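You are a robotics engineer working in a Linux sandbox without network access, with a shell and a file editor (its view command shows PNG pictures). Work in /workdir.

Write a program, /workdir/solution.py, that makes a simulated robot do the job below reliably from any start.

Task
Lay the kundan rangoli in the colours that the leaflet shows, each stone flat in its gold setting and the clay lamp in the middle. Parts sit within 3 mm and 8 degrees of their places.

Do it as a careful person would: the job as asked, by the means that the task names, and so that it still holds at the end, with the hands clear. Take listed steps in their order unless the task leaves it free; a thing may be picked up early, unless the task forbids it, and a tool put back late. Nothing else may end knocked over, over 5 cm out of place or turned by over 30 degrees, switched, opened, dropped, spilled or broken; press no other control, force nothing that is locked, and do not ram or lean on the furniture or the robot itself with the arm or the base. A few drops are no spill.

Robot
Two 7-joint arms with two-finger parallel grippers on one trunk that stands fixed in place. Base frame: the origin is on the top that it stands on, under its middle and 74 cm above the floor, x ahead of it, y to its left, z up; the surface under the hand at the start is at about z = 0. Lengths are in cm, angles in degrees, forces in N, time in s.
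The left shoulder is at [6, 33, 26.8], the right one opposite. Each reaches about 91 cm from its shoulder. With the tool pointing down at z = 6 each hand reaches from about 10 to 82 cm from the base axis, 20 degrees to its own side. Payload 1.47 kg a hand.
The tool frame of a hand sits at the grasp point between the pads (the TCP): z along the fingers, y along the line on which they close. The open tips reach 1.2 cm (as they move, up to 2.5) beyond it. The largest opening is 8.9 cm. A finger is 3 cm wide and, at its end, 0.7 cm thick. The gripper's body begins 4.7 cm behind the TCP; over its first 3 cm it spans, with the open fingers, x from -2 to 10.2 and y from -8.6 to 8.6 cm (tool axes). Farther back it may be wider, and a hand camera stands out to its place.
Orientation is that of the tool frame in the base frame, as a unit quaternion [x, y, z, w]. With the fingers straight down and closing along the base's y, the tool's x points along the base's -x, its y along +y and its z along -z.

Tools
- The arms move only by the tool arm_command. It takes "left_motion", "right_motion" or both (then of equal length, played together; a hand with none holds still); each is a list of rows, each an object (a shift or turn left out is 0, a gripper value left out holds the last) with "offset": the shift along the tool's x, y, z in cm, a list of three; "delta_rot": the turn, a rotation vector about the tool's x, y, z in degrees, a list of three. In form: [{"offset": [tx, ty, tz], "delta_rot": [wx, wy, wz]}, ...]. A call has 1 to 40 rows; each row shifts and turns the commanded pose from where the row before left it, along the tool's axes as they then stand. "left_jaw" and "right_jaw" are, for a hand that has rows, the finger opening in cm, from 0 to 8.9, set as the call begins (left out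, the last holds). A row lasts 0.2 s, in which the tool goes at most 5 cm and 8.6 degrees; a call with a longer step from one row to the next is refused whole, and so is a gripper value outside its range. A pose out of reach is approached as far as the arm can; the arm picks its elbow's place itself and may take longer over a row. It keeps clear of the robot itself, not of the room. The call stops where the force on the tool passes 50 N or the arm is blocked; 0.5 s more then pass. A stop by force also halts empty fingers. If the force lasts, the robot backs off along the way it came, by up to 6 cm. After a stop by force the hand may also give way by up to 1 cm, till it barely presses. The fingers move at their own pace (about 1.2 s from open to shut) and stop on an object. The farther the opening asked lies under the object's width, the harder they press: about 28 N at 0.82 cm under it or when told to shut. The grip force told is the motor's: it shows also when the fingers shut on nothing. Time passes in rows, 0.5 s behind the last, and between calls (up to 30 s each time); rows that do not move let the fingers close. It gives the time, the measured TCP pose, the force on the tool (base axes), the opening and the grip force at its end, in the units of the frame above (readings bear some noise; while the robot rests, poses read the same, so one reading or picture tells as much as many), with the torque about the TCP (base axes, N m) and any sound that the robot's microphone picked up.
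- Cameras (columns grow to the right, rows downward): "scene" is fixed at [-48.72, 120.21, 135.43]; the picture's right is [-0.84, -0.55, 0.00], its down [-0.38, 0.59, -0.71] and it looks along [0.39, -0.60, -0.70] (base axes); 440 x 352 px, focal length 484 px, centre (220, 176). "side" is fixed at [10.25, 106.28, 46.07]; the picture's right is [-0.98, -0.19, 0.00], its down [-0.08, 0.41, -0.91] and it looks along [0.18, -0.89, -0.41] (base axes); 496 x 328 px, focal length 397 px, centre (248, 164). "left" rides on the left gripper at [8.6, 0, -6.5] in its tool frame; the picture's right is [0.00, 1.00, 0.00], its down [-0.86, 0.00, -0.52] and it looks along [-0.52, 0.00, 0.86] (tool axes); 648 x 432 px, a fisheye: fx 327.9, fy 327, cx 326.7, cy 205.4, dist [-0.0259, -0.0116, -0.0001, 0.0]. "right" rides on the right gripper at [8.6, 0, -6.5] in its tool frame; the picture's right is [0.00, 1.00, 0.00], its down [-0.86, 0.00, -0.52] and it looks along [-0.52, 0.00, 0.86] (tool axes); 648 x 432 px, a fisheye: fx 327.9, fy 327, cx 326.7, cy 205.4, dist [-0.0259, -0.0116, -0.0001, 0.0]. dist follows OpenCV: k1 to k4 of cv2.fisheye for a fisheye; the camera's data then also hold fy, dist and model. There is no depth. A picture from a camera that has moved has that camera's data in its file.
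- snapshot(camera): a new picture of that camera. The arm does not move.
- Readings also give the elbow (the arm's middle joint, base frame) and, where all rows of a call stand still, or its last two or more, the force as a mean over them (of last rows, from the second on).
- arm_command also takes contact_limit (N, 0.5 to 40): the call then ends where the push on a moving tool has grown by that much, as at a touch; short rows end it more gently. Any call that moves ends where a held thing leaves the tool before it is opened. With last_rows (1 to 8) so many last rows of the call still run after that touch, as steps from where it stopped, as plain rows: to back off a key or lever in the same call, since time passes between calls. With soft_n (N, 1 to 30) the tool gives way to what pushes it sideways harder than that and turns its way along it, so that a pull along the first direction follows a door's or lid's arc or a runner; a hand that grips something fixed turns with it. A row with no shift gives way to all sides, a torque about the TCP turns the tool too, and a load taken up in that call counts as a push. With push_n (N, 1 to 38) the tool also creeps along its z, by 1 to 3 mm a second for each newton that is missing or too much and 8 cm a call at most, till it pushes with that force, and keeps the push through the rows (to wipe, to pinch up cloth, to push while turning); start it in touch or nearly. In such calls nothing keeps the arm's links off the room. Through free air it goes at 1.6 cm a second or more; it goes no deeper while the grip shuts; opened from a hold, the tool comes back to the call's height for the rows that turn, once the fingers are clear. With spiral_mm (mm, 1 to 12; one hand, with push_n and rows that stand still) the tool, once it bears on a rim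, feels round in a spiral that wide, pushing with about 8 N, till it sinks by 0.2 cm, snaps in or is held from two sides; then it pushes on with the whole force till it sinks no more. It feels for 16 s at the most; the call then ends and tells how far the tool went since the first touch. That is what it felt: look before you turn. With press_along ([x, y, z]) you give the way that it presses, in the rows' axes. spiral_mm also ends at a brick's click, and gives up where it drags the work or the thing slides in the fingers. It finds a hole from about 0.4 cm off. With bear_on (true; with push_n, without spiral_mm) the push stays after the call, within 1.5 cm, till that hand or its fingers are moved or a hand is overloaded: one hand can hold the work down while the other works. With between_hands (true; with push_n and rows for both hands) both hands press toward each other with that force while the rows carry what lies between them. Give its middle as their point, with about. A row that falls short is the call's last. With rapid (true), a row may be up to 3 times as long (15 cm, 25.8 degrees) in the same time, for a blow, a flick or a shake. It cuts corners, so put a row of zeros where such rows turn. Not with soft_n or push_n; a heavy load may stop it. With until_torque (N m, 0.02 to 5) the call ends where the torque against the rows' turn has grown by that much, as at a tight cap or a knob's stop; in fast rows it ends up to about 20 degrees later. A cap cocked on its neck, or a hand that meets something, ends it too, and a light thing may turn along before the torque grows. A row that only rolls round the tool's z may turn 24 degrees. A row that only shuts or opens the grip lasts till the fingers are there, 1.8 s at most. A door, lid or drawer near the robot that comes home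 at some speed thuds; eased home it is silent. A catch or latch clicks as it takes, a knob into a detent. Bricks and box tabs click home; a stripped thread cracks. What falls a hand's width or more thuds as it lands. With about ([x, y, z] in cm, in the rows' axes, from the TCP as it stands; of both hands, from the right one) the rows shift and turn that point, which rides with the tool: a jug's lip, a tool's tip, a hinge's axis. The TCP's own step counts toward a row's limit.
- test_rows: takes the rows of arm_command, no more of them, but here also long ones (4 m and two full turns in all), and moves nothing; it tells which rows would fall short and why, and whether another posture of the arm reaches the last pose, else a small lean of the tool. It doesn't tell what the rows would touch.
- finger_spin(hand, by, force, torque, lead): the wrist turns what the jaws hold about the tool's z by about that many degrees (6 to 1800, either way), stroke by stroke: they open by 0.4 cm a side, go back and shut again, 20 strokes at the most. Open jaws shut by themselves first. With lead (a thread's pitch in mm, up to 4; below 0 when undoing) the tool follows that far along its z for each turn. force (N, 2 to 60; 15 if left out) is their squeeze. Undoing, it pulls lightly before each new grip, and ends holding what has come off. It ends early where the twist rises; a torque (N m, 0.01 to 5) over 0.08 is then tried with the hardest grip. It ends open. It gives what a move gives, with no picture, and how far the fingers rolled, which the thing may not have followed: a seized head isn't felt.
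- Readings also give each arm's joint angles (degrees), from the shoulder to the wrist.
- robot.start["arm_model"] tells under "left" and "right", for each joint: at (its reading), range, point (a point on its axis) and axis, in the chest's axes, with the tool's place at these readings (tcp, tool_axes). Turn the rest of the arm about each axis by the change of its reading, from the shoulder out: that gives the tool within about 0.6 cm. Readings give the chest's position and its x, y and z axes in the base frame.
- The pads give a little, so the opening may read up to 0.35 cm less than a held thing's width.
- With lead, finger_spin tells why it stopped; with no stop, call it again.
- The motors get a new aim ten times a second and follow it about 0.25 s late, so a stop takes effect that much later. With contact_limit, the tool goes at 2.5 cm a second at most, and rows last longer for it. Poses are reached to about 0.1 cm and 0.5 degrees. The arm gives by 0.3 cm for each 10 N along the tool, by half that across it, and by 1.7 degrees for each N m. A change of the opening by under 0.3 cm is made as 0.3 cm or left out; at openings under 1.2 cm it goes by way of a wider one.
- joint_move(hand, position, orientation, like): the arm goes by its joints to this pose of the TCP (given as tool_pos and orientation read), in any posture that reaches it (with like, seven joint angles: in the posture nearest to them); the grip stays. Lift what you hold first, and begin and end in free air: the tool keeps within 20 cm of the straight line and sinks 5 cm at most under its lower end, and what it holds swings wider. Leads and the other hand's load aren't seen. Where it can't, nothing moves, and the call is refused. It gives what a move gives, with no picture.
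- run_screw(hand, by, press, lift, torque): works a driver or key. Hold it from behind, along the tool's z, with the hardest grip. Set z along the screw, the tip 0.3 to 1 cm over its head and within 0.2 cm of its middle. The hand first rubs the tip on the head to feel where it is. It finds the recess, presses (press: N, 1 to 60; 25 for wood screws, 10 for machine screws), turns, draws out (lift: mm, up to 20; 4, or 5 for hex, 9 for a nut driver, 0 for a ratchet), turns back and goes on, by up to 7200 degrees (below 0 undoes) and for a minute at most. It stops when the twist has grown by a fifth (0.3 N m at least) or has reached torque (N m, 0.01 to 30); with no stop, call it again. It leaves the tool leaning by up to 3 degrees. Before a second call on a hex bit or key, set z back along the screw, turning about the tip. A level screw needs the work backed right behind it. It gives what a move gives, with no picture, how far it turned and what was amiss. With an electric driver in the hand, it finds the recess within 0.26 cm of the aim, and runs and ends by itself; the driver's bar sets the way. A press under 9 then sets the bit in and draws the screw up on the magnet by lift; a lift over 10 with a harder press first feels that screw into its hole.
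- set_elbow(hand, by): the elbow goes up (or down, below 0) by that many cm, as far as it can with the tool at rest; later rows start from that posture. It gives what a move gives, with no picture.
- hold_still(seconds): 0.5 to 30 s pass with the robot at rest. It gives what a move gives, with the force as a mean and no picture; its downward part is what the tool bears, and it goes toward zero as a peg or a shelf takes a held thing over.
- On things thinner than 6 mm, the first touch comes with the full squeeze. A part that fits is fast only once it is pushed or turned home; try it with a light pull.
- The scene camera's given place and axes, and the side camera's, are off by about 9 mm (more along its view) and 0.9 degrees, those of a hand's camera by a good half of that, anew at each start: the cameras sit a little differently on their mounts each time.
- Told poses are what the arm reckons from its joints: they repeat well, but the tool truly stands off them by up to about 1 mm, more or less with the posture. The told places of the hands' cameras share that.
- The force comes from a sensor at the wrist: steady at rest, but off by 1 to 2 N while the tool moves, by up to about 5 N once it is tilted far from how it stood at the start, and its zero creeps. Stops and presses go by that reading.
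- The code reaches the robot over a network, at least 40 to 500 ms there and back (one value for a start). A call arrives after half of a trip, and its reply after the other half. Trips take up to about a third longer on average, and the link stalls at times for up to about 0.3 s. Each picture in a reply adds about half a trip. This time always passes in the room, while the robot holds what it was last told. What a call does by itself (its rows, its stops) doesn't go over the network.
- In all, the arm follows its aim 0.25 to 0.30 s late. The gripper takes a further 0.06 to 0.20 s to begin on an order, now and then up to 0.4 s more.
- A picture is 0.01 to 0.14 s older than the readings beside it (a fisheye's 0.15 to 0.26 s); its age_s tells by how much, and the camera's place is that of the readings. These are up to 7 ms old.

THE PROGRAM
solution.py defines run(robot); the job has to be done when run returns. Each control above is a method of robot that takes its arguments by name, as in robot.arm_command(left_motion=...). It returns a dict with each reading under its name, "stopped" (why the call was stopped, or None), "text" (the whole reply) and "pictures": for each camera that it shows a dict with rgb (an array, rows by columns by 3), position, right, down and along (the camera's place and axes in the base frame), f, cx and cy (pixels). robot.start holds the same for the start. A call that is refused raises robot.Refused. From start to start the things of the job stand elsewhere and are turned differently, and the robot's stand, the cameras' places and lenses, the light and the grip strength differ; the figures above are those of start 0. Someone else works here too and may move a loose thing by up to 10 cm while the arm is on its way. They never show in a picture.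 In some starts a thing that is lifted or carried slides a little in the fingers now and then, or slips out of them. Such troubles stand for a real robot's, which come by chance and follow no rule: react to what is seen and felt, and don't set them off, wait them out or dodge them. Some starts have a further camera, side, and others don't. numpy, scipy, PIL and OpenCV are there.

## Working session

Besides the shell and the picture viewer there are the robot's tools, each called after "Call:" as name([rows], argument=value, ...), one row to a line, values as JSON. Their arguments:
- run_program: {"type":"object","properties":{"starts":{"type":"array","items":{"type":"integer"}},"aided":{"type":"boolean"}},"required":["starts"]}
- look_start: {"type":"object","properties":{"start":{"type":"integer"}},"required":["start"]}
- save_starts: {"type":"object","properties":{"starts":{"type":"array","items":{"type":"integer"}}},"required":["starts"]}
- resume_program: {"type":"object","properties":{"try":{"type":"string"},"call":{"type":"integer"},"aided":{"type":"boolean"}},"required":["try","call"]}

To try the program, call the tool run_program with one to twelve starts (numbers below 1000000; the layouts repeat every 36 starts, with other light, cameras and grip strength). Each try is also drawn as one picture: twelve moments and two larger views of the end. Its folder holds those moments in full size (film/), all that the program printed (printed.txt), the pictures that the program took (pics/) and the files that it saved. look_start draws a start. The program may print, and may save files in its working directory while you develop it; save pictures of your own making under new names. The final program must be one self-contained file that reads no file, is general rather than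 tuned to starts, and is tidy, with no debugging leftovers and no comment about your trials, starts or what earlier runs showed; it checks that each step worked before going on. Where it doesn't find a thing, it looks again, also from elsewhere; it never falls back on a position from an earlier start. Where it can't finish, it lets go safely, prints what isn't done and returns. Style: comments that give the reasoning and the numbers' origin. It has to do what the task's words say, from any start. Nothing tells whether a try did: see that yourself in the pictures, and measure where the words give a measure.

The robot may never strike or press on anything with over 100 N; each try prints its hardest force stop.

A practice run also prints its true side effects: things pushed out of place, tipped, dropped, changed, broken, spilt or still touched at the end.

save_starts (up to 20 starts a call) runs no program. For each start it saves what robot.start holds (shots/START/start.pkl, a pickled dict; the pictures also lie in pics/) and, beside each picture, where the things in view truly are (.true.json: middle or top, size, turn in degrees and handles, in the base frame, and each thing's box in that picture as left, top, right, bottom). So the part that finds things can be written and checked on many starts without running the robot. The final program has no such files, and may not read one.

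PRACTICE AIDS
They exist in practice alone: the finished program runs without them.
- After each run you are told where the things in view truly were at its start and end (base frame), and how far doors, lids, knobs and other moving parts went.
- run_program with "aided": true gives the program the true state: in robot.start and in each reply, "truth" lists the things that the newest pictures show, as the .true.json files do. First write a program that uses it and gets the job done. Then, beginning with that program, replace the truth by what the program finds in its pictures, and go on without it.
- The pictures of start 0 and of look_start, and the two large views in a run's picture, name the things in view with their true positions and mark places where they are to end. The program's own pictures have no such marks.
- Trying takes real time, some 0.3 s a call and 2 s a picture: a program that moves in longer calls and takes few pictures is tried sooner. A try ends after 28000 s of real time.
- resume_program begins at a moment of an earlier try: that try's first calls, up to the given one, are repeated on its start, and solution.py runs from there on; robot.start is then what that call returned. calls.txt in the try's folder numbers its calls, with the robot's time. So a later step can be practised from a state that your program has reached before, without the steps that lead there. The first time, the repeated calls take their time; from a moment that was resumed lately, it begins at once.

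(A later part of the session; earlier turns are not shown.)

View /workdir/tmp/ends2_045.png

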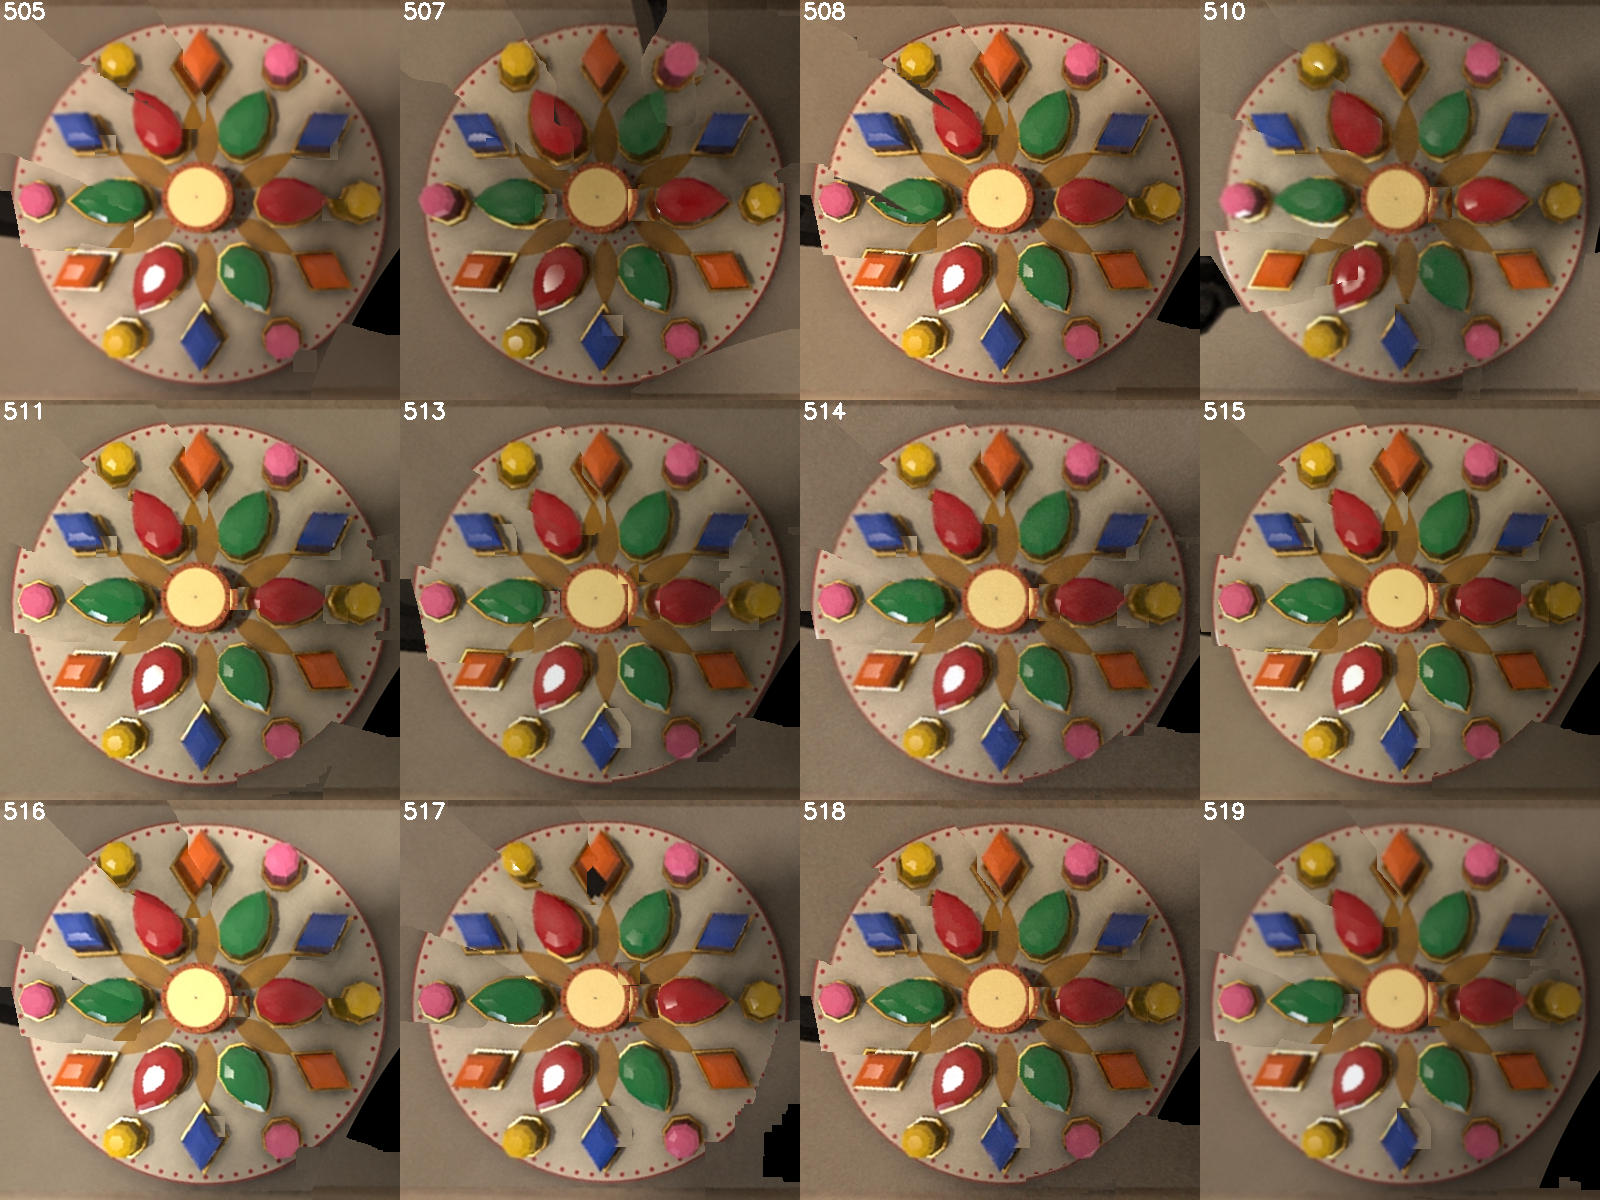

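View /workdir/tmp/ends2_046.png

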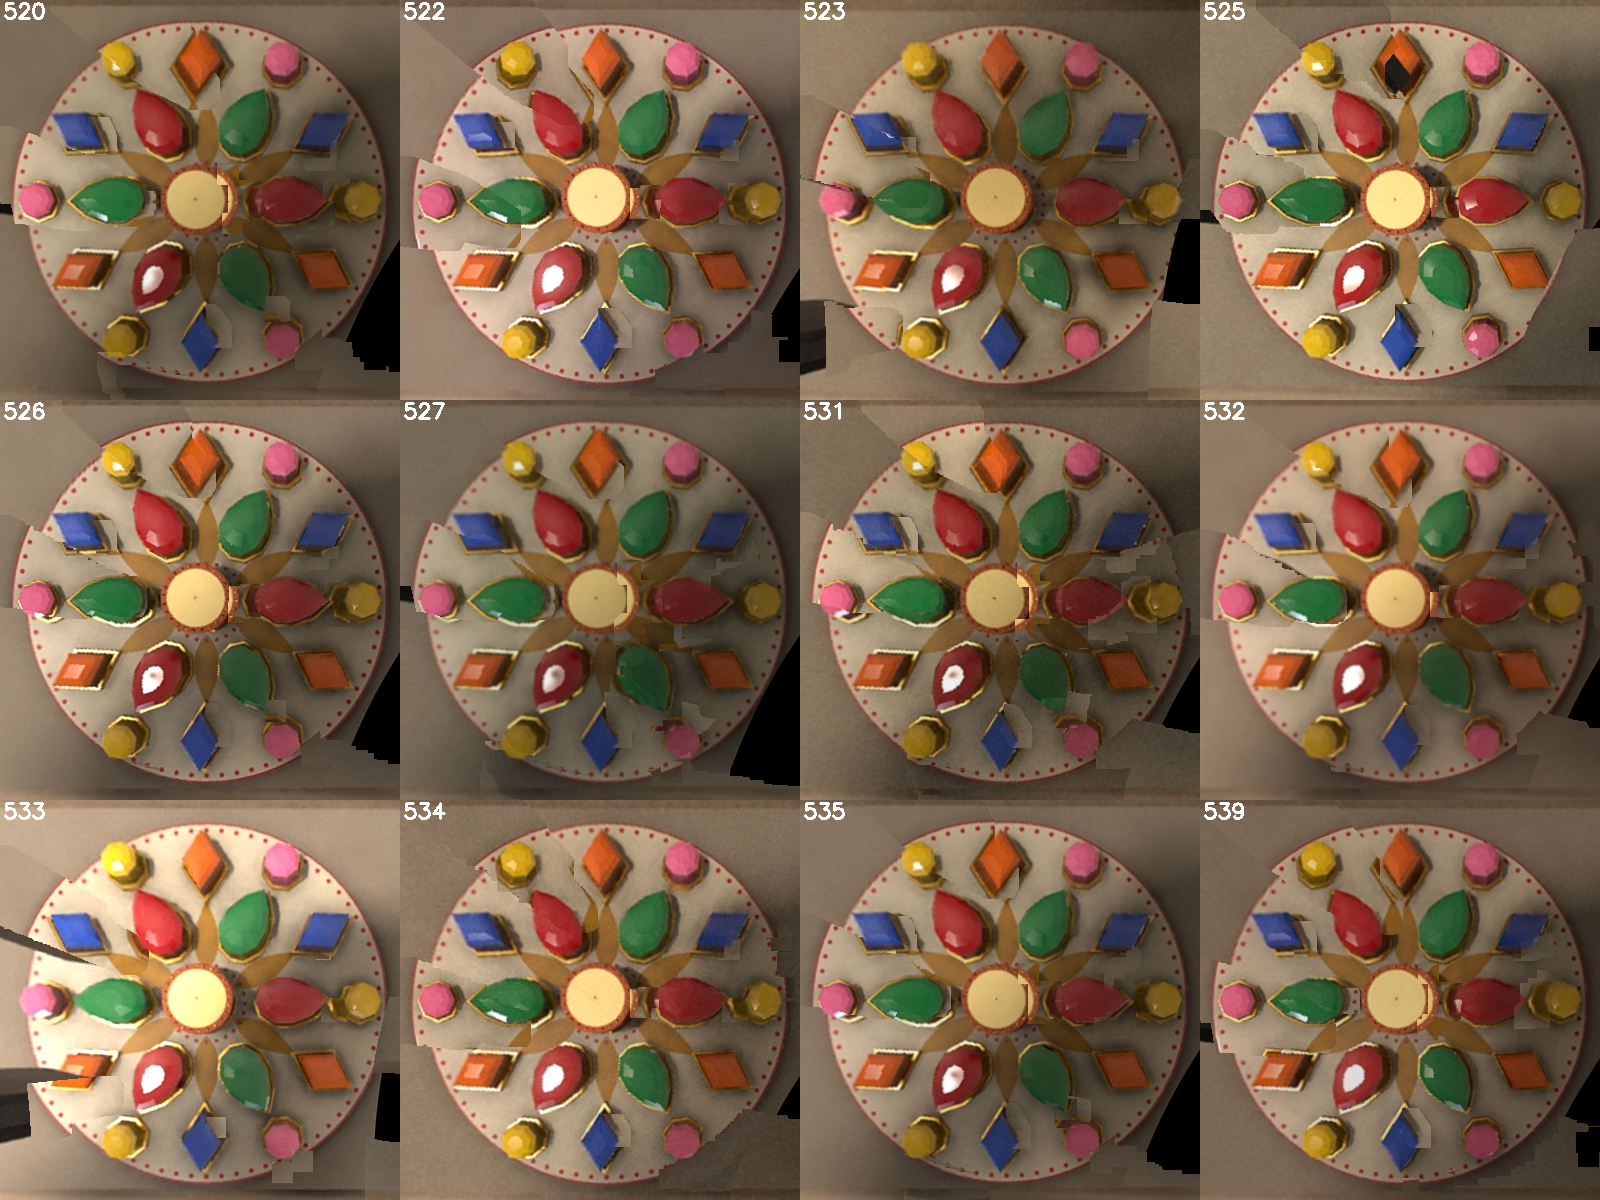

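```bash
cd /workdir; n=0; for d in runs/04[56]_start*; do cmp -s solution.py $d/solution.py && n=$((n+1)); done; echo "identical solution.py in $n runs"
c(){ echo "$1: $(grep -lE "$2" runs/04[56]_start*/printed.txt | sed 's/.*start\([0-9]*\).*/\1/' | tr '\n' ' ') => $(grep -lE "$2" runs/04[56]_start*/printed.txt | wc -l)"; }
c "not done" "Not done"; c "lost from fingers" "is not in the fingers|left the tool"; c "slid" "moved in the fingers"; c "rim" "stands on the rim"; c "stopped short" "did not get down"; c "part elsewhere" "no longer where|not where it was"; c "any" "Setback"
echo; cat runs/04[56]_start*/printed.txt | sed -E 's/(red|green|blue|orange|pink|yellow|clay) (drop|diamond|octagon|lamp)/PART/' | sort | uniq -c | sort -rn
echo; grep -nE "open\(|truth|pickle|imwrite|imread|np\.load|^import|^from" solution.py; python3 -m py_compile solution.py && echo compiles; rm -rf __pycache__
```

```text
identical solution.py in 24 runs
not done:  => 0
lost from fingers: 508 511 513 517 518 525 533  => 7
slid: 508 511 513 515 517 518 522 533  => 8
rim: 507 508 510 511 513 514 515 516 517 518 520 522 525 533 534  => 15
stopped short: 507 511 513 532 535  => 5
part elsewhere: 507 511 515 527 531 539  => 6
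any: 507 508 510 511 513 514 515 516 517 518 520 522 525 527 531 532 533 534 535 539  => 20

     26 Setback: the PART stands on the rim
     15 Setback: the PART is not in the fingers
     10 Setback: the PART has moved in the fingers
      7 Setback: the fingers did not get down to the PART
      7 Setback: the PART is no longer where it was
      6 Setback: the arm did not arrive: stopped (left hand): the held thing left the tool; the commanded pose is now the measured one
      3 Setback: the arm did not arrive: stopped (right hand): the held thing left the tool; the commanded pose is now the measured one
      3 Setback: the PART is not where it was measured
      1 Setback: something has come to lie in the fingers' way
      1 Setback: no free way for the arm

13:import time
14:from collections import namedtuple
15:from functools import cache, cached_property
16:from itertools import islice, product
18:import cv2
19:import numpy as np
20:from scipy.spatial import ConvexHull
21:from scipy.spatial.transform import Rotation
compiles
```

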